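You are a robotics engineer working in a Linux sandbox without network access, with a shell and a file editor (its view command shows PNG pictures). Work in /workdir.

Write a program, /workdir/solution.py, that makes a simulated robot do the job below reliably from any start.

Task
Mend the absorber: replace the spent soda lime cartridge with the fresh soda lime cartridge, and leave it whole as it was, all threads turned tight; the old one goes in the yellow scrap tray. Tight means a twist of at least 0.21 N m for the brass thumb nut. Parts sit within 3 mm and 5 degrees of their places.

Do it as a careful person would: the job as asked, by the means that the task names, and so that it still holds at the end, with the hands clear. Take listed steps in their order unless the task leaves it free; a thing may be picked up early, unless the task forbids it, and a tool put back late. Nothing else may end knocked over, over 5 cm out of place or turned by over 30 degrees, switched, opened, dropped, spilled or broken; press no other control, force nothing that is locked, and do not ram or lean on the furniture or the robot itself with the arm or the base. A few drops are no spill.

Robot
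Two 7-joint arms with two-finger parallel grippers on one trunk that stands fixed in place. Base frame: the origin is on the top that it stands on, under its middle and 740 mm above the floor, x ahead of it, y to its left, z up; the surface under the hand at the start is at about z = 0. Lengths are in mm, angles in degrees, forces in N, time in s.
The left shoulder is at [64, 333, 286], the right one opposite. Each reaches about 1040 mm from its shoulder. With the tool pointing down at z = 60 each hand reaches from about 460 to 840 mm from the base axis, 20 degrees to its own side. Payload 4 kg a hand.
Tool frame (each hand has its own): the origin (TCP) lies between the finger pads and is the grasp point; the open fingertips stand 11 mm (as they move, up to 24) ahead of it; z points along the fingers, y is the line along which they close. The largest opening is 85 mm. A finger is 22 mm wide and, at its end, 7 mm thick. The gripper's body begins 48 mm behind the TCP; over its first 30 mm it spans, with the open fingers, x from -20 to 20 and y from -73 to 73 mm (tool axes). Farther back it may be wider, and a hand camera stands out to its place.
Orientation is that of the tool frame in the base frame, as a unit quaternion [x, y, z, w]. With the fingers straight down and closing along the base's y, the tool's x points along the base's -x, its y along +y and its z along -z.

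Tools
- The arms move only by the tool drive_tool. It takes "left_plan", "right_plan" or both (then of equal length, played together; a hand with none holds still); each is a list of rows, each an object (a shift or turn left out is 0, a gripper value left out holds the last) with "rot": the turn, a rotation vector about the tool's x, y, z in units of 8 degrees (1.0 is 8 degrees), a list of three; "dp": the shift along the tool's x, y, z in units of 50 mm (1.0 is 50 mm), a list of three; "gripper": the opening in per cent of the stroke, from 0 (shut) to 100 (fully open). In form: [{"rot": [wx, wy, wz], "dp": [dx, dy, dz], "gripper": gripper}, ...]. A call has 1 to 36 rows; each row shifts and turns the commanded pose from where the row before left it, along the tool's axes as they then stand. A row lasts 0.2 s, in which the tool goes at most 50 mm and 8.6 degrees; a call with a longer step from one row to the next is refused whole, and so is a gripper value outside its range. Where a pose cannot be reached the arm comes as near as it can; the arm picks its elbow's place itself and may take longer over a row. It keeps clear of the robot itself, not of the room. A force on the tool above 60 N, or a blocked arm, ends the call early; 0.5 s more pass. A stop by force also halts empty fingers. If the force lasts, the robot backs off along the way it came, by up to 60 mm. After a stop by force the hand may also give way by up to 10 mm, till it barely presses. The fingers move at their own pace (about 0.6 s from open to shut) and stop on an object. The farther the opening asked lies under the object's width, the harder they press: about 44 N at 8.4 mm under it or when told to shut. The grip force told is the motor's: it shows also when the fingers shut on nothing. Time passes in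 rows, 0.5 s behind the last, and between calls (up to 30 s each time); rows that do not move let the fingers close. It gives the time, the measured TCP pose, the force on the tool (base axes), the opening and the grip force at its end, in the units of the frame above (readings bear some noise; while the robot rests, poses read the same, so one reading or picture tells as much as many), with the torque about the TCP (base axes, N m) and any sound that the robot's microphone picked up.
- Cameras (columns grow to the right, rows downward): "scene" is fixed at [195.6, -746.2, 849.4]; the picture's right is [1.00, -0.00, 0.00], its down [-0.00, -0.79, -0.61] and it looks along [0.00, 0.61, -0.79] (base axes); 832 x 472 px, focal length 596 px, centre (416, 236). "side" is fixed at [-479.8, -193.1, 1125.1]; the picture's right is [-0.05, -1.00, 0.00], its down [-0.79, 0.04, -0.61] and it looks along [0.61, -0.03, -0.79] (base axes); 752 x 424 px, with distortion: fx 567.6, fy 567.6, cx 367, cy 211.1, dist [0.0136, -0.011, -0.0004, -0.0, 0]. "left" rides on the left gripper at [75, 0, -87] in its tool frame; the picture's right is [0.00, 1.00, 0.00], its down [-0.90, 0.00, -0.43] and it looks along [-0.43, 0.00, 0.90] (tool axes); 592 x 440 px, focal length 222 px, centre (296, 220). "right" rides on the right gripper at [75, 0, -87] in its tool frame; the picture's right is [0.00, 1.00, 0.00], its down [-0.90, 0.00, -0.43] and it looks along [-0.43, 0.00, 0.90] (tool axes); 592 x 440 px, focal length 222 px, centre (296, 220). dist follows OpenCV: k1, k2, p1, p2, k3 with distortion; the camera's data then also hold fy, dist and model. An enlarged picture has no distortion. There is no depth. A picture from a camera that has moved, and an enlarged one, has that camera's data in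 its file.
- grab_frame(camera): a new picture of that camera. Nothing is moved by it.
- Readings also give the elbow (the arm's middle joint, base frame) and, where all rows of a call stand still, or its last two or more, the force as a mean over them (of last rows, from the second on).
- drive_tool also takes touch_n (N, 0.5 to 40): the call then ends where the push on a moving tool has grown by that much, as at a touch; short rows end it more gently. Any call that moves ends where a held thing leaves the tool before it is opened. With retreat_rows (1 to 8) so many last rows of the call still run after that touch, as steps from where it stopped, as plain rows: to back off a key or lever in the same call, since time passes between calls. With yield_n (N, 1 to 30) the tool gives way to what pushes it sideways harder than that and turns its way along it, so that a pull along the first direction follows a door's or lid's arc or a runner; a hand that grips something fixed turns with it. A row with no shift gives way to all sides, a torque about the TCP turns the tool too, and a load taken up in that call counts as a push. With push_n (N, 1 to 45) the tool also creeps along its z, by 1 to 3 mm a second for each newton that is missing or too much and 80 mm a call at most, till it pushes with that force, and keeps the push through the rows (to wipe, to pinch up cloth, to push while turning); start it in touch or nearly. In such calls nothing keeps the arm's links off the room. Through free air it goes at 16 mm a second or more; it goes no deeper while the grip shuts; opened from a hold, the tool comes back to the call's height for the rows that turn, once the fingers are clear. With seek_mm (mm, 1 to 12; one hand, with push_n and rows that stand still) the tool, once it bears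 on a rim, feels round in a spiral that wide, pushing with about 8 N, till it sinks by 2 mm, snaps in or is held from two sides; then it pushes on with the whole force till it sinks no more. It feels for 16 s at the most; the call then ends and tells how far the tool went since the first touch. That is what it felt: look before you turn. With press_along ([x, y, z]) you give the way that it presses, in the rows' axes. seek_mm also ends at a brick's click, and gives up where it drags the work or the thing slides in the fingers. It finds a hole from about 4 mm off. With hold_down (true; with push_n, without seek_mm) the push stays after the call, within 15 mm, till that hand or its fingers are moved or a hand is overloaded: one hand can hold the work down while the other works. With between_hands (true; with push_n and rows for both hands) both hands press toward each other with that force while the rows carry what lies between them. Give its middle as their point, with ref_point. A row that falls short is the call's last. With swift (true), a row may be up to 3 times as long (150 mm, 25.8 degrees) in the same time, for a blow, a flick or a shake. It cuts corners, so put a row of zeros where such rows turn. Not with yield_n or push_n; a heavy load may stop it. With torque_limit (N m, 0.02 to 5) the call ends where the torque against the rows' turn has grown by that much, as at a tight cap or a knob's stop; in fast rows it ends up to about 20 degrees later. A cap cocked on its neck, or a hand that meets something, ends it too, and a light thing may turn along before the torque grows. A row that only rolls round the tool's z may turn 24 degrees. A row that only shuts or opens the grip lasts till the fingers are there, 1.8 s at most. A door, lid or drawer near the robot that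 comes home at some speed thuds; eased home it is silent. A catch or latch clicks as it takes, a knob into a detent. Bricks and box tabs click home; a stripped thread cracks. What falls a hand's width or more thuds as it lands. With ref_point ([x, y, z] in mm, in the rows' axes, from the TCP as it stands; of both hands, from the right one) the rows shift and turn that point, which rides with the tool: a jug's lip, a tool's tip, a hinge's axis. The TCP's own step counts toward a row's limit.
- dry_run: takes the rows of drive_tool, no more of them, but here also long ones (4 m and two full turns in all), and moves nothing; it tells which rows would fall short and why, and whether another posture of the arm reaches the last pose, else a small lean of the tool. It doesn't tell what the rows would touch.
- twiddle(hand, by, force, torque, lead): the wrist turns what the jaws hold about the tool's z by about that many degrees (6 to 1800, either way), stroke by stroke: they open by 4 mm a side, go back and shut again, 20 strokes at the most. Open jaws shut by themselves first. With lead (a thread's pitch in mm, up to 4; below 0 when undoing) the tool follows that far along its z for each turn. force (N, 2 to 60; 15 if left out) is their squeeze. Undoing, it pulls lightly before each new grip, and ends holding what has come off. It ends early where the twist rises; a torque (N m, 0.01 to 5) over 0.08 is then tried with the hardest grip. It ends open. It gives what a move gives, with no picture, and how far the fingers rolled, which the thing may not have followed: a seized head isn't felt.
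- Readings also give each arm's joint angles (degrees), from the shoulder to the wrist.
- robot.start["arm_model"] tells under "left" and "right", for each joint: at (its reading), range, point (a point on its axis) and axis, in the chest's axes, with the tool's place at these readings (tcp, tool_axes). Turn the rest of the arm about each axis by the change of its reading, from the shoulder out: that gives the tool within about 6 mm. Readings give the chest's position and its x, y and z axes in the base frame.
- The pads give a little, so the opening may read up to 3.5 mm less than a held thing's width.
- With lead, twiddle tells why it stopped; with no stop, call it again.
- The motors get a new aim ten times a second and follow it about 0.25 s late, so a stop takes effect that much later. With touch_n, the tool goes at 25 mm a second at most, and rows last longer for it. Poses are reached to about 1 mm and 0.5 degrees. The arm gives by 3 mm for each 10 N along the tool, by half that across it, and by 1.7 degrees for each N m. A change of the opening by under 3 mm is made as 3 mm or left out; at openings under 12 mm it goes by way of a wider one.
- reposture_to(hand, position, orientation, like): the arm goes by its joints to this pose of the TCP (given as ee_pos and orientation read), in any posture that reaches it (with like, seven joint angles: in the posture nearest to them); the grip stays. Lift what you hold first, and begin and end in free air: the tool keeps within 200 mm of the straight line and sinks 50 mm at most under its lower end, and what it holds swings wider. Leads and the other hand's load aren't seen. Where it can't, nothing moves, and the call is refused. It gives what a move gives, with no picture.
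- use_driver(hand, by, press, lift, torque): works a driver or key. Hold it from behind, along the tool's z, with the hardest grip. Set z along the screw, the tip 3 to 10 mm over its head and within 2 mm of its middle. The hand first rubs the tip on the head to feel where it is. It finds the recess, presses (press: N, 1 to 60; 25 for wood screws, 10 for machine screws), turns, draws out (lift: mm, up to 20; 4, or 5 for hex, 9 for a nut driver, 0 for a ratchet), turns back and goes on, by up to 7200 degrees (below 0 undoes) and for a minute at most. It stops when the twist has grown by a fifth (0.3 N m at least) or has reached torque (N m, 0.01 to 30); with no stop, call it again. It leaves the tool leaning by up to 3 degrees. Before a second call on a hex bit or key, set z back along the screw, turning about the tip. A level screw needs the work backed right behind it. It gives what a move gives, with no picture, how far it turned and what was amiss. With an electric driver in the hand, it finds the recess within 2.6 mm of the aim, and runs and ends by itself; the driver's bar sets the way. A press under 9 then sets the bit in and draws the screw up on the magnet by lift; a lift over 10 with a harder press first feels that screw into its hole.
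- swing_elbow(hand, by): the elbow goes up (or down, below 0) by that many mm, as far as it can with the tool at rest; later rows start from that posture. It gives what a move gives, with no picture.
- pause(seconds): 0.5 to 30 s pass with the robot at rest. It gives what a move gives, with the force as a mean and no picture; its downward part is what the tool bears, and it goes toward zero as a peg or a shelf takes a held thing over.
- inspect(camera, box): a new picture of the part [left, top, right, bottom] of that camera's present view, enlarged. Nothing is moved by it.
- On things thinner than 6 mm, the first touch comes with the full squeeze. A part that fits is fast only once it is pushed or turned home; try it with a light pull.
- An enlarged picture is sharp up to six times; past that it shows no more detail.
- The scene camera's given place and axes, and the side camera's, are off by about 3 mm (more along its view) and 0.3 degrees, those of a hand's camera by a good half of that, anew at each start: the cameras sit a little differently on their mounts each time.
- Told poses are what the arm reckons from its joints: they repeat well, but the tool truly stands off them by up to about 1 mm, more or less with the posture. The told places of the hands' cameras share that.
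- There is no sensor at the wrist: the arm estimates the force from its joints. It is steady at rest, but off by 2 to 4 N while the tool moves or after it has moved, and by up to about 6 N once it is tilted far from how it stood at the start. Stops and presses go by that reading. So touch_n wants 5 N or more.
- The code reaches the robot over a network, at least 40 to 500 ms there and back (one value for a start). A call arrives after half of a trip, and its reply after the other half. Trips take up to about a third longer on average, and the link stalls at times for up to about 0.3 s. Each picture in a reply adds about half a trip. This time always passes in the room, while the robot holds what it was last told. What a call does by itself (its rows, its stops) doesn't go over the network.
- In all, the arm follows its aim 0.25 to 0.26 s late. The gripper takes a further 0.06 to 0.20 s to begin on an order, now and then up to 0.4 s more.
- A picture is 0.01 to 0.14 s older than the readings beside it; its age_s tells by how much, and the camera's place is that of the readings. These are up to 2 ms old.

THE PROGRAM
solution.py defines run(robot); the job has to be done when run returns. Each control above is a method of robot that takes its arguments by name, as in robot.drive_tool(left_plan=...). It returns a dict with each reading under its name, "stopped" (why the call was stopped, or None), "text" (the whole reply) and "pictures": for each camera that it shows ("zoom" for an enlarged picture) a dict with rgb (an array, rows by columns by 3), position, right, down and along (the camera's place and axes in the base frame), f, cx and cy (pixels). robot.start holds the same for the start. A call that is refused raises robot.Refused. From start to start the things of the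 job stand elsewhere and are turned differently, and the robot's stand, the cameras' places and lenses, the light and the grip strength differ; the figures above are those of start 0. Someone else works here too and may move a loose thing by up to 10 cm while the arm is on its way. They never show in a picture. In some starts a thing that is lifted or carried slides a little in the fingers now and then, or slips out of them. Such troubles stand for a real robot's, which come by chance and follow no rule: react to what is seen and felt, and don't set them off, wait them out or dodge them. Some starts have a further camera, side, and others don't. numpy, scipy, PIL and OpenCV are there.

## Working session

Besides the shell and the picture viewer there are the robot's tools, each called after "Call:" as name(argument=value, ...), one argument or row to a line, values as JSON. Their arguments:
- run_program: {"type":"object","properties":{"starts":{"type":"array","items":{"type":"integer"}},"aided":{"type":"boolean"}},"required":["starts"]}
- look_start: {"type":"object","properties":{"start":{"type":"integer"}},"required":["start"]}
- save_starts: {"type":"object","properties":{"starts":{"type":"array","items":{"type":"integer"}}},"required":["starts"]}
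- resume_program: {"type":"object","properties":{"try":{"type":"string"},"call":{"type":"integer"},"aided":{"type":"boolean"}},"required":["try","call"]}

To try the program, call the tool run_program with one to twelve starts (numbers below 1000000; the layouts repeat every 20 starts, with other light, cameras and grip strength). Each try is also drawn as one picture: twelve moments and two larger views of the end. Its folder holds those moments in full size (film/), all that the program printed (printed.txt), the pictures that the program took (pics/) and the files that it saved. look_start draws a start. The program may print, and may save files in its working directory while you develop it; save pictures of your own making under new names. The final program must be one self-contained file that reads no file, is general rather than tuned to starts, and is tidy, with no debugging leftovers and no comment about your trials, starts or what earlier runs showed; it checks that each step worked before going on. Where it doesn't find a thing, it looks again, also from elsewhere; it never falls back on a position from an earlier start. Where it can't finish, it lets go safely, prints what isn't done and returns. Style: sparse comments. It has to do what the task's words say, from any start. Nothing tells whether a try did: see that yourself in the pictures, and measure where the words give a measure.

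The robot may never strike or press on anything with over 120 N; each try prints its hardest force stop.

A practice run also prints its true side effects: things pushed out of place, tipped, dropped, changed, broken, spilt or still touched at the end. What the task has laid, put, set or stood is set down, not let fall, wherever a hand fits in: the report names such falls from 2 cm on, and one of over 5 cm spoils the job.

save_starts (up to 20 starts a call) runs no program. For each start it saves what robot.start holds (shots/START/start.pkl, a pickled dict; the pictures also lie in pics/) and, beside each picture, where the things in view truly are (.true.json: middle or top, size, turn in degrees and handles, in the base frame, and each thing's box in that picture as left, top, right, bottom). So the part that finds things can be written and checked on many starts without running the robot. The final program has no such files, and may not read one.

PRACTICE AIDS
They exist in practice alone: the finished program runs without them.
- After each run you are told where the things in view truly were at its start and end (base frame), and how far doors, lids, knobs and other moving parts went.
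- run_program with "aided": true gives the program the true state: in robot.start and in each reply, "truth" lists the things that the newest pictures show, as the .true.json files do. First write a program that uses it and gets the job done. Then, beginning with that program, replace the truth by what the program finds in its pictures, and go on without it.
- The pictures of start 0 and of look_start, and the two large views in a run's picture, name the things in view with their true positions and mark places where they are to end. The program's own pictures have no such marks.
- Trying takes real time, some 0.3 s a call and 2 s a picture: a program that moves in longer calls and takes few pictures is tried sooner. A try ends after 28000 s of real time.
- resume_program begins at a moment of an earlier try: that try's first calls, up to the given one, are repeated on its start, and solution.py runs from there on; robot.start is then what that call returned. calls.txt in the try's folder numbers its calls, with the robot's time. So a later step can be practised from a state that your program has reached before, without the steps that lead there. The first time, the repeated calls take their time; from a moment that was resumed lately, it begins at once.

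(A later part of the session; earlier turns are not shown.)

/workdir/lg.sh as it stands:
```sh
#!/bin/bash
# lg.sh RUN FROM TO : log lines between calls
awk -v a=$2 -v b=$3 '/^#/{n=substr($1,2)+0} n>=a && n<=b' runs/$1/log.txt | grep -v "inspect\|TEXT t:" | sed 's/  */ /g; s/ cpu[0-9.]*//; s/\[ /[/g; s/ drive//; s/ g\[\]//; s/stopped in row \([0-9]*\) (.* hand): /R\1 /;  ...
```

```bash
cd /workdir && for r in 5 17 27 33 11; do echo "== $r"; grep -A8 "> lower" runs/011_start$r/log.txt | grep "push_n\|^  = " | sed 's/  */ /g; s/.press_along.: \[[^]]*\]//; s/ g\[\]//; s/ q3.*//' | awk '/^ = /{printf "%.1f ", $2; next} {printf "(%s) ", substr($0,index($0,"{"),80)}' | sed "s/'//g; s/push_n: //g; s/, } -> //g; s/ Mz[-0-9.]*//g"; echo; done; ./lg.sh 011_start11 226 242; grep "leaflet\|cal " runs/011_start20/log.txt | cut -c1-150
```

```text
== 5
-1.1 -0.8 0.5 -0.7 0.3 4.4 ({20[ 207.5 -118.3 86.3 -75.0 0.2] w55.8 F[-2.9 7.6 18.3]) ({20, , seek_mm: 4} -> [ 207.3 -116.5 82.3 -75.5 0.4] w55.8 F[-2.9 -5) -0.2 0.1 ({10[ 207.0 -118.9 112.4 -60.0 0.1] w55.1 F[-1.2 2.7 9.3]) 0.2 ({12[ 208.1 -118.1 141.0 -45.0 0.3] w24.1 F[-0.9 1.9 11.4]) 0.2 -0.3 
== 17
0.6 -1.6 0.1 -0.8 -3.3 4.2 ({20[ 262.9 -179.5 86.8 -59.7 0.4] w56.0 F[-2.4 7.3 18.9]) ({20, , seek_mm: 4} -> [ 262.6 -178.6 82.3 -58.7 0.6] w56.0 F[ 1.0 0.) 0.2 -0.1 ({10[ 263.4 -179.1 112.6 -74.7 -0.0] w55.6 F[-1.9 2.7 10.3]) 2.5 ({12[ 262.6 -179.9 143.2 -89.4 0.0] w23.7 F[ 0.8 -1.5 10.8]) ({12, , seek_mm: 4} -> [ 263.8 -176.9 140.6 -90.0 3.4] w24.1 F[ 0.8 0) 0.1 -0.1 
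== 27
-1.4 1.0 1.0 0.5 0.6 0.2 4.7 -0.0 ({10[ 262.4 -179.6 112.2 -74.9 0.0] w55.1 F[ 1.4 3.3 10.6]) 6.8 ({12[ 261.9 -177.7 147.5 -89.4 -0.2] w24.1 F[-1.8 3.9 11.8]) ({12, , seek_mm: 4} -> [ 262.7 -178.2 140.5 -89.5 1.2] w24.1 F[-1.3 0) -0.2 -0.1 
== 33
-1.0 -0.3 -0.6 -0.6 -0.0 0.4 3.4 -0.2 ({10[ 171.2 -225.4 112.5 -60.0 -0.1] w55.3 F[-0.2 2.7 10.2]) 6.8 ({12[ 171.5 -225.6 147.6 -44.4 -0.3] w24.0 F[-0.5 3.7 10.9]) ({12, , seek_mm: 4} -> [ 170.6 -223.1 140.8 -44.6 0.7] w24.0 F[ 0.9 -) 11.9 0.1 
== 11
-2.1 -2.0 0.3 -0.5 0.8 4.1 0.2 ({10[271.4 182.8 112.9 59.9 -0.6] w55.7 F[ 0.1 -4.1 9.8]) 0.0 ({12[271.3 182.2 140.8 45.2 0.4] w24.0 F[ 0.4 -5.4 11.8]) 
#226 t482 r n32 {touch_n: 6} -> [271.2 181.8 140.8 45.2 0.2] w24.0 F[0.8 -1.9 0.3] Mz0.28 R32 touch
 = 0.020837193779129848
#227 t483 r n5 {push_n: 12, press_along: [-0.0036942571911437886, -0.0015369390697716305, 0.9999919951090117]} -> [271.3 182.2 140.8 45.2 0.4] w24.0 F
 NOTE right joints allow a turn about the tools z of: [190.0, -230.0]
#228 t485 r n1 g[44] -> [271.3 182.2 140.7 45.2 0.2] w44.0 F[1.4 -1.4 -0.3] Mz0.29 
#229 t487 r n4 -> [270.7 182.1 166.6 45.2 0.4] w44.0 F[1.5 -1.1 -2.6] Mz0.26 
 S37 clamp lid v1 score 0.65 [271.5 182.7 102.0] yaw44.9 true [271.0, 183.0] z102.0 yaw-135.0 tilt0
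PRINT done: put the lid back
> take thumb nut [127.6 216.7 27.0 -60.0 0.0]
#231 t490 r n8 g[44] -> [190.2 206.2 176.0 -15.1 0.1] w44.0 F[3.6 -1.6 -0.6] Mz0.28 
#232 t492 r n10 g[44] -> [127.3 215.8 56.7 -60.0 0.1] w44.0 F[1.9 -1.0 0.7] Mz0.35 
#233 t494 swing r n0 {by: 29.6} -> [127.2 216.2 57.3 -60.0 0.1] w44.0 F[2.6 -1.7 -1.0] Mz0.20 
 S38 thumb nut v1 score 0.00 [127.6 186.5 0.0] true [127.0, 111.0] z0.0 yaw-164.0 tilt0
! take: the thumb nut is not where it was
PRINT thumb nut: the thumb nut is not where it was
> recover thumb nut
#235 t495 r n1 g[44] -> [127.1 216.1 57.2 -59.9 0.1] w44.0 F[2.6 -1.7 -1.0] Mz0.21 
#236 t496 r n2 {touch_n: 30} -> [126.8 216.1 66.9 -59.9 0.1] w44.0 F[1.0 -0.9 -2.7] Mz0.17 
 S39 thumb nut v1 score 0.00 [127.5 186.7 0.0] true [127.0, 111.0] z0.0 yaw-164.0 tilt0
> hunt thumb nut
#238 t498 r n4 g[85] -> [127.3 217.0 199.9 -37.1 0.0] w85.1 F[2.6 -0.4 -0.7] Mz0.01 
 S40 thumb nut v1 score 0.91 [35.5 255.2 0.0] true [36.0, 254.0] z0.0 yaw23.0 tilt0
PRINT Stopped: there is no room to handle the thumb nut. Not done: run the first nut down; run the second nut down; tighten the second nut; tighten th
> withdraw
#240 t508 r n1 g[85] -> [127.4 217.0 199.8 -37.1 0.0] w85.1 F[2.7 -0.4 -0.8] Mz0.01 
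#241 t510 r n8 {touch_n: 20} -> [128.1 216.5 240.1 -37.1 0.0] w85.1 F[2.2 -1.1 -2.8] Mz0.27 
#242 t511 r n1 -> [128.6 216.4 259.7 -37.1 -0.1] w85.1 F[1.9 -0.9 -2.5] Mz0.23 
END
PRINT 31
  cal [ 206.9 -189.4    0.0] -44.91438899962436 [-0.0  0.9  2.0] [ 1.5 17.2]
   S2 leaflet v4 score 0.66 [419.0  -5.3 132.5] yaw-48.2 lean60.0 cpu1.3 true [429.0, 8.0] z0.0 yaw-48.0 tilt0
```

```bash
cd /workdir && wc -l src/*.py && cat src/a_head.py src/b_model.py
```

```text
   62 src/a_head.py
  116 src/b_model.py
  183 src/c_vision.py
  332 src/d_arm.py
  646 src/e_job.py
   64 src/z_debug.py
 1403 total
"""Replace the absorber's soda lime cartridge. Lengths in mm, angles in degrees, base frame."""
import cv2
import numpy as np
from scipy.sparse.csgraph import dijkstra
from scipy.spatial.transform import Rotation

UP = np.array([0.0, 0.0, 1.0])

# On the absorber: where the foot of each part sits, where a loose nut rests, and the studs.
DECK_Z, RING_Z, LID_Z, NUT_Z, THREAD_Z, STUD_Z = 30.0, 90.0, 102.0, 114.0, 120.0, 134.0
STUD_OFFSET, PITCH = 54.0, 1.0
TRAY_FLOOR_Z = 4.0


class Setback(Exception):
    """A step went wrong and may be tried again."""


class Trouble(Exception):
    """The job cannot go on."""


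def wrap(angle, period=360.0):
    return (angle + period / 2) % period - period / 2


def heading(v):
    v = np.asarray(v, float)
    return np.degrees(np.arctan2(v[..., 1], v[..., 0]))


def flat(angle):
    a = np.radians(angle)
    return np.stack([np.cos(a), np.sin(a), np.zeros_like(a)], -1)


def length(v):
    return np.sqrt(np.einsum('...i,...i', v, v))


def unit(v):
    return v / np.maximum(length(v), 1e-9)[..., None]


def turn(vector):
    return Rotation.from_rotvec(vector, degrees=True).as_matrix()


def at_height(point, z):
    return np.array([point[0], point[1], z], float)


def apart(a, b):
    """The level distance between points."""
    return length(np.asarray(a)[..., :2] - np.asarray(b)[..., :2])


def disc(centre, radius, step):
    """Level grid points round a centre."""
    ticks = step * np.arange(-(radius // step), radius // step + 1)
    grid = np.stack(np.meshgrid(ticks, ticks, [0.0]), -1).reshape(-1, 3)
    return centre + grid[length(grid) <= radius]


# ---------------------------------------------------------------- the things of the job

class Model:
    """A rigid shape of upright drums and blocks, with samples of its sharp edges.

    A drum or bore is (x, y, radius, bottom, top), a block (x, y, half length, half width, bottom,
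    top). An edge sample is its place and the normals of its two faces.
    """

    def __init__(self, drums=(), blocks=(), bores=(), spacing=2.0):
        self.drums, self.blocks, self.bores = drums, blocks, bores
        edges = []
        for sense, rounds in ((1, drums), (-1, bores)):
            for x, y, radius, bottom, top in rounds:
                out = flat(np.linspace(0, 360, int(2 * np.pi * max(radius, 8) / spacing), endpoint=False))
                for z, sign in ((top, 1), (bottom, -1)):
                    edges.append(np.stack(np.broadcast_arrays((x, y, z) + radius * out, sense * out, sign * UP), 1))
        for x, y, long, wide, bottom, top in blocks:
            for angle, out, half in ((0, long, wide), (90, wide, long), (180, long, wide), (270, wide, long)):
                along = np.linspace(-half, half, int(2 * half / spacing) + 3)[1:-1, None] * flat(angle + 90)
                for z, sign in ((top, 1), (bottom, -1)):
                    points = (x, y, z) + out * flat(angle) + along
                    edges.append(np.stack(np.broadcast_arrays(points, flat(angle), sign * UP), 1))
        edges = np.concatenate(edges)
        self.edges = edges[self.distance(edges[:, 0] + 0.5 * edges[:, 1]) > 0.2]
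        self.radius, self.height = length(edges[:, 0, :2]).max(), edges[:, 0, 2].max()
        above = self.edges[:, :1] + np.arange(1, 100, 3)[:, None] * UP
        tops = self.edges[(self.edges[:, 2, 2] > 0) & (self.distance(above).min(1) > -0.2)]
        self.tops = tops[::len(tops) // 50 + 1]

    def distance(self, points):
        """From the solid; below zero inside it."""
        beyond = [np.stack([apart(points, (x, y)) - radius, np.abs(points[..., 2] - (top + bottom) / 2) - (top - bottom) / 2], -1)
                  for x, y, radius, bottom, top in self.drums]
        beyond += [np.abs(points - (x, y, (top + bottom) / 2)) - (long, wide, (top - bottom) / 2)
                   for x, y, long, wide, bottom, top in self.blocks]
        gaps = [length(np.maximum(q, 0)) + np.minimum(q.max(-1), 0) for q in beyond]
        holes = [radius - apart(points, (x, y)) for x, y, radius, _, _ in self.bores]
        return np.max([np.min(gaps, 0)] + holes, 0)

    def outline(self, eye):
        """Places and directions of the edges that show from an eye in the model's frame."""
        points, walls, ends = self.edges[:, 0], self.edges[:, 1], self.edges[:, 2]
        sight = unit(eye - points)
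        facing = np.maximum((sight * walls).sum(1), (sight * ends).sum(1)) > 0.05
        points, ways = [points[facing]], [np.cross(UP, walls[facing])]
        for x, y, radius, bottom, top in self.drums:
            away = apart(eye, (x, y))
            heights = np.arange(bottom + 2, top - 1, 3.0)[:, None] * UP
            for sign in (-1, 1) if away > 1.3 * radius else ():
                angle = heading(eye[:2] - (x, y)) + sign * np.degrees(np.arccos(radius / away))
                points.append((x, y, 0) + radius * flat(angle) + heights)
                ways.append(UP + 0 * heights)
        points, ways = np.concatenate(points), np.concatenate(ways)
        toward = points[:, None] + unit(eye - points)[:, None] * np.r_[1.5:12:1.5, 12:160:4][:, None]
        shown = self.distance(toward).min(1) > -0.2
        return points[shown], ways[shown]


class Thing:
    """A model with its colour and the place where it was last seen or put.

    tint is its colour less the table's, as seen on a circle patch = (radius, height); period is
    the turn after which it looks the same, 0 for a round thing.
    """

    def __init__(self, name, model, tint=None, patch=(0, 0), period=0):
        self.name, self.model, self.tint, self.period = name, model, tint, period
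        self.patch = patch[0] * flat(np.arange(0, 360, 30)) + patch[1] * UP
        self.foot, self.axes = None, np.eye(3)

    @property
    def yaw(self):
        return heading(self.axes[:, 0])

    def turns(self, step=5):
        return [turn(yaw * UP) for yaw in range(0, max(self.period, 1), step)]

    def distance(self, points):
        return self.model.distance((points - self.foot) @ self.axes)


class Part(Thing):
    """A thing to be handled: the TCP's height over its foot, its width there, the openings asked, and its push home."""

    def __init__(self, name, model, tint, patch, hold, width, squeeze, spread, push, period=0):
        super().__init__(name, model, tint, patch, period)
        self.hold, self.width, self.squeeze, self.spread, self.push = hold, width, squeeze, spread, push


SIDES = (-1, 1)
BRASS, BLUE, PURPLE, YELLOW, GREY = (0.2, 1.05), (-0.6, -0.9), (0.28, -0.62), (0.11, 1.0), (-0.06, -0.19)

NUT = Model([(0, 0, 13.35, 4.8, 15), (0, 0, 8, 0, 4.8)], bores=[(0, 0, 3.25, 0, 15)], spacing=0.8)
LID = Model([(0, 0, 29, 0, 12), (0, 0, 11.5, 12, 28.5)], [(0, 0, 67, 13, 0, 12)],
            [(side * STUD_OFFSET, 0, 4.1, 0, 12) for side in SIDES])
RING = Model([(0, 0, 28.1, 0, 12)], bores=[(0, 0, 21.3, 0, 12)])
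FRESH = Model([(0, 0, 28.1, 0, 60), (0, 0, 19, 60, 68)])
SPENT = Model([(0, 0, 28.1, 0, 9), (0, 0, 28.1, 9, 53), (0, 0, 28.1, 53, 60), (0, 0, 17, 60, 68)])
TRAY = Model(blocks=[(0, 0, 70, 55, 0, 30)], spacing=4.0)
SHEET = Model(blocks=[(0, 0, 210, 153, -1, 0)], spacing=12.0)
SHEET_STAND = Model(blocks=[(0, 0, 214, 157, -140, 4)], spacing=50.0)
SHEET_SLOPE, SHEET_MIDDLE_Z = 60.0, 132.5

# The absorber's x runs along the clamp and its y toward the valves.
CLAMP = [(0, 0, 29, LID_Z, NUT_Z)] + [(side * STUD_OFFSET, 0, 13.35, NUT_Z + 4.8, NUT_Z + 15) for side in SIDES]
BAR, DECK = (0, 0, 67, 13, LID_Z, NUT_Z), (0, 29.5, 94, 78.5, 0, DECK_Z)
ABSORBER_TOP = Model(CLAMP, [BAR])
ABSORBER = Model(CLAMP + [(-60, 82, 20.5, DECK_Z, 40), (0, 82, 18, DECK_Z, 47), (60, 82, 20.5, DECK_Z, 40)],
                 [BAR, DECK], spacing=4.0)
ABSORBER_BODY = Model([(side * STUD_OFFSET, 0, 3, 0, STUD_Z) for side in SIDES] + [(0, 0, 35, 0, 38)]
                      + [(x, 82, 21, 0, 60) for x in (-60, 0, 60)],
                      [DECK, (0, 29.5, 117, 12, 0, 8)] + [(side * 60, 115, 10, 18, 0, 28) for side in SIDES], spacing=50.0)
TRUNK = Model([(0, 0, 52, 0, 80)], [(-20, 0, 92, 32, 64, 120)], spacing=50.0)
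```

```bash
cd /workdir && cat src/c_vision.py src/d_arm.py
```

```text
# ---------------------------------------------------------------- pictures

OPPONENT = np.array([[1, 1, 1], [3, -3, 0], [1.5, 1.5, -3]], np.float32).T / 3
EDGE_GAIN = np.float32([1, 2.5, 2.5])


class View:
    """A picture and its camera. Colours are logarithms: light, red over green, yellow over blue.

    table is the table's colour; screens are spheres (x, y, z, radius) that hide what lies behind them.
    """

    def __init__(self, picture, shift=0.0, table=None, screens=np.zeros((0, 4))):
        self.eye = np.asarray(picture['position'], float) + shift
        self.axes = np.array([picture['right'], picture['down'], picture['along']], float)
        self.f, self.centre = picture['f'], np.array([picture['cx'], picture['cy']]) - 0.5
        self.colour = np.log(picture['rgb'].astype(np.float32) + 6) @ OPPONENT
        self.chroma = cv2.GaussianBlur(self.colour[..., 1:], (0, 0), 1.0)
        self.table, self.screens, self.fields = table, screens, {}

    def project(self, points):
        seen = (points - self.eye) @ self.axes.T
        depth = seen[..., 2:]
        return np.where(depth > 20, self.centre + self.f * seen[..., :2] / np.maximum(depth, 20), -1e4)

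    def normals(self, points, ways):
        return unit(self.project(points + 0.1 * ways) - self.project(points))[..., ::-1] * (1, -1)

    def on_level(self, pixel, z):
        ray = np.append((pixel - self.centre) / self.f, 1) @ self.axes
        return self.eye + ray * (z - self.eye[2]) / ray[2]

    def range(self, point):
        return max((point - self.eye) @ self.axes[2], 0.6 * length(point - self.eye))

    def inside(self, pixels):
        return ((pixels > 1) & (pixels < np.array(self.colour.shape[1::-1]) - 2)).all(-1)

    def shown(self, points):
        centres, radii = self.screens[:, :3] - self.eye, self.screens[:, 3]
        along = unit(points - self.eye) @ centres.T
        hidden = (along ** 2 > length(centres) ** 2 - radii ** 2) & (along > 0) & (along < length(points - self.eye)[:, None])
        return self.inside(self.project(points)) & ~hidden.any(1)

    @staticmethod
    def sample(image, pixels):
        maps = pixels.reshape(-1, pixels.shape[-2], 2).astype(np.float32)
        parts = [cv2.remap(image, maps[i:i + 30000], None, cv2.INTER_LINEAR) for i in range(0, len(maps), 30000)]
        return np.concatenate(parts).reshape(pixels.shape[:-1] + image.shape[2:])

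    def usual_chroma(self, points):
        """The commonest colour at the points; None if few of them are in the picture."""
        pixels = self.project(points)
        chroma = self.sample(self.chroma, pixels)[self.inside(pixels)]
        if len(chroma) < 30:
            return None
        near = length(chroma[:, None] - chroma) < 0.05
        return np.median(chroma[near[near.sum(1).argmax()]], 0)

    def tinted(self, points, tint):
        """Which points have this colour over the table's."""
        if tint is None:
            return np.ones(points.shape[:-1])
        pixels = self.project(points)
        off = length(self.sample(self.chroma, pixels) - self.table - tint)
        return (off < max(0.6 * np.hypot(*tint), 0.08)) & self.inside(pixels)

    def field(self, blur):
        """For each pixel the doubled angle of its edge as a vector, of length near 1 on a clear edge."""
        blur = round(max(blur, 1.0) * 2) / 2
        if blur not in self.fields:
            smooth = cv2.GaussianBlur(self.colour * EDGE_GAIN, (0, 0), max(blur / 2, 0.8))
            dx, dy = (cv2.Sobel(smooth, -1, *order) / 8 for order in ((1, 0), (0, 1)))
            power = (dx * dx + dy * dy).sum(2, keepdims=True) + (0.03 / max(blur / 2, 1.2)) ** 2
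            doubled = np.dstack([(dx * dx - dy * dy).sum(2), 2 * (dx * dy).sum(2)]) / power
            self.fields[blur] = cv2.GaussianBlur(doubled, (0, 0), blur / 3)
        return self.fields[blur]

    def agreement(self, points, ways, within):
        """How well the picture's edges run along each outline, within so many mm: 0 by chance, 1 at best."""
        field = self.field(within * self.f / self.range(points.reshape(-1, 3).mean(0)))
        field, n = self.sample(field, self.project(points)), self.normals(points, ways)
        return (field[..., 0] * (n[..., 0] ** 2 - n[..., 1] ** 2) + 2 * field[..., 1] * n[..., 0] * n[..., 1]).mean(-1)

    def likeness(self, points, ways, patch, tint, within):
        """The agreement of what shows of an outline, less if that is under half or the patch has another colour."""
        shown, open_patch = self.shown(points), self.shown(patch)
        if not shown.any() or not open_patch.any():
            return 0.0
        trust = min(2 * shown.mean(), 1) * self.tinted(patch[open_patch], tint).mean() ** 0.5
        return trust * self.agreement(points[shown], ways[shown], within)

    def nearest_edges(self, pixels, normals, reach):
        """For each pixel, how far along its normal the likeliest edge lies, and a weight."""
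        offsets = np.linspace(-reach, reach, 25)
        smooth = cv2.GaussianBlur(self.colour * EDGE_GAIN, (0, 0), max(reach / 10, 0.7))
        strip = pixels[:, None] + offsets[:, None] * normals[:, None]
        half = max(reach / 12, 0.6) * normals[:, None]
        strength = length(self.sample(smooth, strip + half) - self.sample(smooth, strip - half))
        middle = strength[:, 1:-1]
        peaks = np.where((middle >= strength[:, :-2]) & (middle >= strength[:, 2:]), middle / (middle + 0.05), 0)
        peaks = peaks * np.exp(-(offsets[1:-1] / reach) ** 2)
        rows, best = np.arange(len(pixels)), peaks.argmax(1) + 1
        before, at, after = (strength[rows, best + k] for k in (-1, 0, 1))
        between = np.clip(0.5 * (after - before) / np.maximum(2 * at - before - after, 1e-6), -0.5, 0.5)
        return offsets[best] + between * reach / 12, peaks.max(1) * self.inside(strip).all(1)

    def purple_spot(self):
        """The middle pixel and the area of the largest purple patch."""
        red, yellow = self.chroma[..., 0], self.chroma[..., 1]
        mask = (red > 0.18) & (yellow < -0.1) & (self.colour[..., 0] > 3.3)
        count, _, stats, middles = cv2.connectedComponentsWithStats(mask.astype(np.uint8))
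        if count < 2:
            return None, 0
        best = 1 + stats[1:, cv2.CC_STAT_AREA].argmax()
        return middles[best], stats[best, cv2.CC_STAT_AREA]


def fit(draw, slack, reaches):
    """The parameters, from zero, that lay the drawn outlines on the pictures' edges.

    draw(parameters) lists (view, places, directions); slack is how far each parameter may well be
    off, and reaches are the mm within which edges are sought, round by round.
    """
    slack = np.array(slack, float)
    values = np.zeros(len(slack))
    for reach in reaches:
        moved = [draw((values + nudge) * slack) for nudge in 0.01 * np.eye(len(slack))]
        rates, gaps, weights = [], [], []
        for k, (view, points, ways) in enumerate(draw(values * slack)):
            pixels, normals = view.project(points), view.normals(points, ways)
            span = max(reach * view.f / view.range(points.mean(0)), 2.5)
            gap, weight = view.nearest_edges(pixels, normals, span)
            shifts = [((view.project(other[k][1]) - pixels) * normals).sum(1) for other in moved]
            rates.append(100 * np.array(shifts).T / span)
            gaps.append(gap / span)
            weights.append(weight)
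        rates, gaps, weights = np.concatenate(rates), np.concatenate(gaps), np.concatenate(weights)
        step = np.zeros(len(slack))
        for width in (0.8, 0.5, 0.3, 0.2, 0.2):
            weighted = rates.T * weights / (1 + ((gaps - rates @ step) / width) ** 2)
            step = np.linalg.solve(weighted @ rates + 0.3 * np.eye(len(step)), weighted @ gaps - 0.3 * values)
        values += step
    return values * slack


def refine(views, thing, foot, axes, step, rise=0.0, hinge=0 * UP):
    """Fits the thing from a guess within step; it may also rise and lean about the hinge."""
    outlines = [thing.model.outline((view.eye - foot) @ axes) for view in views]

    def placed(p):
        return foot + p[:3], turn(p[4] * hinge) @ turn(p[3] * UP) @ axes

    def draw(p):
        origin, turned = placed(p)
        return [(view, origin + points @ turned.T, ways @ turned.T) for view, (points, ways) in zip(views, outlines)]

    values = fit(draw, (step, step, rise, 3 if thing.period else 0, 3), step * np.array([1.5, 1, 0.7, 0.5, 0.4]))
    origin, turned = placed(values)
    patch = origin + thing.patch @ turned.T
    scores = [view.likeness(points, ways, patch, thing.tint, step / 2) for view, points, ways in draw(values)]
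    return np.mean(sorted(scores)[-2:]), origin, turned


def search(views, thing, feet, turns, step, **freedom):
    """The (score, foot, axes) that fits the pictures best, from guesses step apart."""
    tops, ways = thing.model.tops[:, 0], np.cross(UP, thing.model.tops[:, 1])
    scores = np.zeros((len(turns), len(feet)))
    for view in views:
        share = view.tinted(feet[:, None] + thing.patch @ turns[len(turns) // 2].T, thing.tint).mean(1)
        likely = share > 0.3
        for row, axes in zip(scores, turns) if likely.any() else ():
            row[likely] += share[likely] ** 0.5 * view.agreement(feet[likely, None] + tops @ axes.T, ways @ axes.T, step)
    found = []
    for _ in range(4):
        k, i = np.unravel_index(scores.argmax(), scores.shape)
        if found and scores[k, i] <= 0.05:
            break
        found.append(refine(views, thing, feet[i], turns[k], step, **freedom))
        scores[:, length(feet - feet[i]) < 2.5 * step] = 0
    return max(found, key=lambda result: result[0])


# ---------------------------------------------------------------- arms
# A pose is (x, y, z, yaw, tilt): yaw is the heading of the camera's side of the hand, and tilt
# swings the fingers toward that side about their closing line, which stays level.

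UPPER_ARM, FOREARM, WRIST_TO_TCP = 421.0, 314.0, 310.0
ROLL_RANGE, ELBOW_SWAY, LEG_ROLL = 152.0, 22.0, 70.0
FULL_OPENING = 85.0
OUT_OF_REACH = -1000.0


def rod(a, b, radius):
    """The distance function of a round-ended rod."""
    a, b = np.asarray(a, float), np.asarray(b, float)

    def distance(points):
        t = np.clip((points - a) @ (b - a) / ((b - a) @ (b - a)), 0, 1)
        return length(points - a - t[..., None] * (b - a)) - radius
    return distance


BODY = [TRUNK.distance, rod((0, 0, 110), (-175, 0, 750), 26), rod((-160, -50, 900), (-160, 50, 900), 110)]


def tool_axes(poses):
    ahead, tilt = flat(poses[..., 3]), np.radians(poses[..., 4])[..., None]
    x = ahead * np.cos(tilt) + UP * np.sin(tilt)
    z = ahead * np.sin(tilt) - UP * np.cos(tilt)
    return np.stack([x, np.cross(z, x), z], -1)


def pose_of(point, yaw, tilt=0.0):
    return np.array([point[0], point[1], point[2], yaw, tilt], float)


def raised(pose, by):
    return pose + np.array([0, 0, by, 0, 0])


def line(a, b, step=30.0, spin=7.5):
    """Poses from a (left out) to b."""
    d = b - a
    count = int(np.ceil(max(length(d[:3]) / step, np.hypot(d[3], d[4]) / spin, 1e-6)))
    return a + d * np.arange(1, count + 1)[:, None] / count


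def hand_spheres(opening):
    """The hand as rows of (x, y, z, radius) in the tool frame."""
    half = opening / 2
    tip = np.sqrt(57.15 ** 2 - (half - 5) ** 2) - 32.7
    spheres = [(0, 0, -100, 42), (-28, 0, -85, 22), (88, 0, -88, 22), (55, 0, -102, 12), (0, 0, -310, 62)]
    spheres += [(0, 0, z, 40) for z in range(-135, -280, -35)]
    spheres += [(62, y, -147, 25) for y in (-30, 0, 30)] + [(0, y, -70, 23) for y in (-40, -15, 15, 40)]
    for side in SIDES:
        spheres += [(x, side * (half + 4), tip - back, 5) for x in (-6, 6) for back in (5, 14, 23, 32)]
        for t in np.linspace(0, 1, 4):
            y, z = (half + 12) * (1 - t) + 60 * t, (tip - 42) * (1 - t) - 70 * t
            spheres += [(x, side * y, z, 12) for x in (-6, 6)]
    return np.array(spheres, float)


class Link:
    """The robot and its newest readings."""

    def __init__(self, robot):
        self.robot, self.reading = robot, dict(robot.start)

    def call(self, name, **arguments):
        try:
            reply = getattr(self.robot, name)(**arguments)
        except self.robot.Refused as refusal:
            raise Setback(f'{name} was refused: {refusal}')
        self.reading.update(reply)
        return reply


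class Camera:
    """A camera; a hand's rides with its arm, and its place on the mount can be corrected."""

    def __init__(self, link, name, arm=None):
        self.link, self.name, self.arm = link, name, arm
        self.start = View(link.robot.start['pictures'][name])
        self.origin, self.axes = self.mount()
        self.shift, self.table = np.zeros(3), None

    def mount(self):
        return (self.arm.position, self.arm.axes) if self.arm else (np.zeros(3), np.eye(3))

    def look(self, point=None, span=0.0):
        """A picture of so many mm round the point, or of the whole view."""
        origin, axes = self.mount()
        size = np.array(self.start.colour.shape[1::-1], float)
        middle, half = size / 2, size / 2 - 2
        if point is not None:
            then = self.origin + self.axes @ axes.T @ (point - origin)
            half = half * np.clip(span * self.start.f / self.start.range(then) / half[1], 1 / 6, 1)
            middle = np.clip(self.start.project(then), half + 1, size - half - 1)
        box = np.r_[middle - half, middle + half].tolist()
        picture = self.link.call('inspect', camera=self.name, box=box)['pictures']['zoom']
        screens = hand_spheres(self.arm.opening) if self.arm else np.zeros((0, 4))
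        screens = screens[screens[:, 2] > -80]
        return View(picture, axes @ self.shift, self.table, np.c_[origin + screens[:, :3] @ axes.T, screens[:, 3]])


class Arm:
    def __init__(self, link, side):
        self.link, self.side = link, side
        model = link.reading['arm_model'][side]
        self.shoulder = link.reading['chest position'] + at_height(model['point'][0], model['point'][1][2])
        self.roll_sign = np.sign(model['axis'][6][2])
        self.outward = 90.0 * np.sign(self.shoulder[1])
        self.camera = Camera(link, side, self)
        self.rest = pose_of(at_height(self.shoulder + 300 * flat(self.outward), 400), self.outward)
        self.rest[3] += np.clip(self.roll(self.pose), -130, 130)
        self.load = None
        self.anchor()

    def read(self, name):
        return np.asarray(self.link.reading[f'{self.side}_{name}'], float)

    @property
    def position(self):
        return self.read('ee_pos')

    @property
    def axes(self):
        return Rotation.from_quat(self.read('orientation')).as_matrix()

    @property
    def opening(self):
        return float(self.read('gripper_width'))

    @property
    def pose(self):
        """The measured pose, its yaw counted the way that the wrist is wound."""
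        axes = self.axes
        yaw = heading(axes[:, 1]) + 90
        tilt = np.degrees(np.arctan2(axes[:, 2] @ flat(yaw), -axes[2, 2]))
        wound = self.bearing(self.position) + self.roll_sign * self.read('joint angles')[6]
        return pose_of(self.position, wound + wrap(yaw - wound), tilt)

    def holds(self, part):
        return abs(self.opening - part.width) < 4.5 and self.read('grip_force') > 4

    def bearing(self, points):
        return heading(points[..., :3] - self.shoulder)

    def roll(self, poses):
        return poses[..., 3] - self.bearing(poses)

    def poses_at(self, point, yaws, tilt=0.0):
        """Poses at the point, their yaws brought into the wrist's range."""
        bearing = self.bearing(point)
        return np.array([pose_of(point, bearing + wrap(yaw - bearing), tilt) for yaw in yaws])

    # Planning

    def posture(self, poses):
        """The wrist, the elbow (on top and swayed either way), and the play left in the joints."""
        axes = tool_axes(poses)
        wrist = poses[:, :3] - WRIST_TO_TCP * axes[:, :, 2]
        span, along = length(wrist - self.shoulder), unit(wrist - self.shoulder)
        sideways = unit(np.cross(UP, along))
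        near = (UPPER_ARM ** 2 - FOREARM ** 2 + span ** 2) / (2 * span)
        high = np.sqrt(np.maximum(UPPER_ARM ** 2 - near ** 2, 0))[:, None]
        outs = [np.cross(along, sideways) * np.cos(a) + sideways * np.sin(a) for a in np.radians([0, -ELBOW_SWAY, ELBOW_SWAY])]
        elbows = [self.shoulder + along * near[:, None] + high * out for out in outs]
        forearm = unit(wrist - elbows[0])
        hinge = np.cross(forearm, axes[:, :, 2])
        bend = np.degrees(np.arctan2(length(hinge), (forearm * axes[:, :, 2]).sum(1)))
        roll = np.degrees(np.arctan2((hinge * axes[:, :, 0]).sum(1), -(hinge * axes[:, :, 1]).sum(1)))
        roll = self.roll(poses) + wrap(roll - self.roll(poses))
        play = np.min([span - 275, 712 - span, 2 * (bend - 22), 2 * (106 - bend), 2 * (ROLL_RANGE - np.abs(roll)),
                       100 * ((unit(hinge) * sideways).sum(1) - 0.4)], 0)
        return wrist, elbows, play

    def shapes(self, pose):
        (wrist,), elbows, _ = self.posture(pose[None])
        outer = self.shoulder + 55 * flat(self.bearing(wrist) + self.outward)
        return [rod(at_height(self.shoulder, 0), self.shoulder, 50), rod(self.shoulder, outer, 50),
                rod(outer, elbows[0][0], 55), rod(elbows[0][0], wrist, 58), rod(wrist, pose[:3], 75)]

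    def margins(self, poses, spheres, shapes):
        """For each pose, the least gap between the arm and the shapes, and the play left in the joints."""
        wrist, elbows, play = self.posture(poses)
        hand = poses[:, None, :3] + np.einsum('nij,mj->nmi', tool_axes(poses), spheres[:, :3])
        t = np.linspace(0.25, 1, 4)[:, None]
        links = [end + t * (elbow[:, None] - end) for elbow in elbows for end in (wrist[:, None], self.shoulder)]
        centres = np.concatenate([hand] + links, 1)
        radii = np.r_[spheres[:, 3], np.full(4 * len(links), 55.0)]
        gap = (rod(at_height(self.shoulder, 0), self.shoulder, 55)(hand) - spheres[:, 3]).min(1)
        for shape in shapes:
            gap = np.minimum(gap, (shape(centres) - radii).min(1))
        return np.c_[gap, play]

    def clearance(self, poses, spheres, shapes):
        gap, play = self.margins(poses, spheres, shapes).T
        return np.where(play > 0, gap, OUT_OF_REACH)

    def polar(self, poses):
        """Poses as (bearing, radius, z, roll, tilt) round the arm's own foot."""
        return np.stack([self.bearing(poses), apart(poses, self.shoulder), poses[..., 2], self.roll(poses), poses[..., 4]], -1)

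    def cartesian(self, polar):
        bearing, radius, z, roll, tilt = polar.T
        return np.c_[(self.shoulder + radius[:, None] * flat(bearing))[:, :2], z, bearing + roll, tilt]

    def arc(self, a, b, step):
        """Poses from polar a (left out) to polar b, about a step apart."""
        d = b - a
        far = max(np.hypot(np.radians(d[0]) * max(a[1], b[1]), length(d[1:3])), 4.5 * np.hypot(d[0] + d[3], d[4]))
        return self.cartesian(a + d * np.linspace(0, 1, int(far // step) + 2)[1:, None])

    def route(self, start, goal, spheres, shapes, floor):
        """The legs of a short clear way that rises to the floor before it goes across. None if there is none."""
        ends = self.margins(np.array([start, goal]), spheres, shapes)
        if ends[1, 0] < 0:
            return None
        needed = np.minimum((15, -8), ends.min(0) - 2)
        a, b = self.polar(start), self.polar(goal)
        columns = [[end + (0, 0, by, 0, 0) for by in np.r_[0, (floor - end[2]) % 25 + np.arange(0, 300, 25)]] for end in (a, b)]
        chance = np.random.default_rng(0).uniform
        vias = a + chance(0, 1, (150, 5)) * (b - a) + chance(-1, 1, (150, 5)) * (10, 0, 0, 40, 0)
        vias[:, 1:3] = chance((300, max(floor, 140)), (680, 430), (150, 2))
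        nodes = np.vstack(columns + [vias])
        column = np.repeat([0, 1, 2], [len(columns[0]), len(columns[1]), len(vias)])
        usable = (self.margins(self.cartesian(nodes), spheres, shapes) >= needed).all(1)
        low = np.maximum(floor - np.minimum(nodes[:, 2], nodes[:, 2, None]), 0) * (column != column[:, None])
        cost = (30 + length((nodes[:, None] - nodes) * (8, 1, 1, 2, 3))) * (1 + low / 4)
        cost[~usable], cost[:, ~usable] = np.inf, np.inf
        checked, last = set(), len(columns[0])
        while len(checked) < 300:
            total, before = dijkstra(cost, indices=0, return_predecessors=True)
            if np.isinf(total[last]):
                break
            path = [last]
            while path[0]:
                path.insert(0, before[path[0]])
            edges = list(zip(path, path[1:]))
            if checked.issuperset(edges):
                poses = np.vstack([self.arc(nodes[i], nodes[j], 35) for i, j in edges])
                rolled = np.cumsum(np.abs(np.diff(self.roll(np.vstack([start, poses])))))
                return np.split(poses, np.flatnonzero(np.diff(rolled // LEG_ROLL)) + 1)
            for i, j in set(edges) - checked:
                checked.add((i, j))
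                if (self.margins(self.arc(nodes[i], nodes[j], 12), spheres, shapes) < needed).any():
                    cost[i, j] = np.inf
                    cost[i] += 40
                    cost[:, j] += 40
        return None

    # Moving. The rows are steps from the commanded pose, which is tracked as the aim.

    def anchor(self):
        self.aim, self.aim_axes = self.position, self.axes

    def rows_through(self, poses):
        rows = []
        for point, axes in zip(poses[:, :3], tool_axes(poses)):
            shift = self.aim_axes.T @ (point - self.aim)
            spin = Rotation.from_matrix(self.aim_axes.T @ axes).as_rotvec(degrees=True)
            count = int(np.ceil(max(length(shift) / 49, length(spin) / 8.5, 1e-6)))
            for k in range(count):
                step = turn(spin * k / count).T @ shift
                rows.append({'dp': (step / count / 50).tolist(), 'rot': (spin / count / 8).tolist()})
            self.aim, self.aim_axes = point.copy(), axes
        return rows

    def roll_rows(self, by, rise=0.0):
        """Rows that add to the yaw of the upright tool."""
        count = int(np.ceil(abs(by) / 13.5))
        self.aim, self.aim_axes = self.aim - rise * self.aim_axes[:, 2], self.aim_axes @ turn(-by * UP)
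        return [{'rot': [0, 0, float(-by / count / 8)], 'dp': [0, 0, float(-rise / count / 50)]}] * count

    @staticmethod
    def grip_row(opening):
        return {'gripper': float(min(100 * opening / FULL_OPENING, 100))}

    def play(self, rows, tied=False, **guards):
        """Runs the rows and returns why they were stopped, or None. Tied to fixed work, the tool stands off its aim."""
        for first in range(0, len(rows), 36):
            stopped = self.link.call('drive_tool', **{f'{self.side}_plan': rows[first:first + 36]}, **guards)['stopped']
            if stopped:
                self.anchor()
                return stopped
        miss = self.position - self.aim
        twist = Rotation.from_matrix(self.aim_axes.T @ self.axes).as_rotvec(degrees=True)
        if 'push_n' in guards or (not tied and (length(miss) > 4 or length(twist) > 3)):
            self.anchor()
        elif not tied:
            self.aim, self.aim_axes = self.aim + 0.25 * miss, self.aim_axes @ turn(0.25 * twist)
        return None

    def grip(self, opening):
        self.play([self.grip_row(opening)], tied=True)

    def slide(self, goal, step=15.0, **guards):
        """A straight move. A touch leaves the aim on its line, as far along as the tool got."""
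        start = pose_of(self.aim, *self.pose[3:])
        stopped = self.play(self.rows_through(line(start, goal, step)), **guards)
        if stopped and "row's line" in stopped:
            way = unit(goal[:3] - start[:3])
            self.aim = start[:3] + way * ((self.position - start[:3]) @ way)
        return stopped

    def settle(self, goal, within=0.5):
        """Nudges the tool until it stands at the goal."""
        for _ in range(4):
            miss = self.pose - goal
            if length(miss[:2]) <= within and abs(miss[2]) <= 2 * within and np.abs(miss[3:]).max() < within:
                return
            self.aim = (self.aim + self.position) / 2
            self.slide(goal)

    def lift_elbow(self):
        """Rolling the hand sways the elbow; this puts it back on top."""
        top = self.posture(self.pose[None])[1][0][0]
        if length(top - self.read('elbow')) > 60:
            self.link.call('swing_elbow', hand=self.side, by=float(top[2] - self.read('elbow')[2] + 10))
            self.anchor()

    def travel(self, legs, opening=None):
        for leg in legs:
            self.lift_elbow()
            rows = self.rows_through(leg)
            if opening is not None:
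                rows[0].update(self.grip_row(opening))
            stopped = self.play(rows)
            if stopped or length(self.position - leg[-1, :3]) > 12 or np.abs(self.pose - leg[-1])[3:].max() > 6:
                raise Setback(stopped or 'the arm fell short')
        self.lift_elbow()
```

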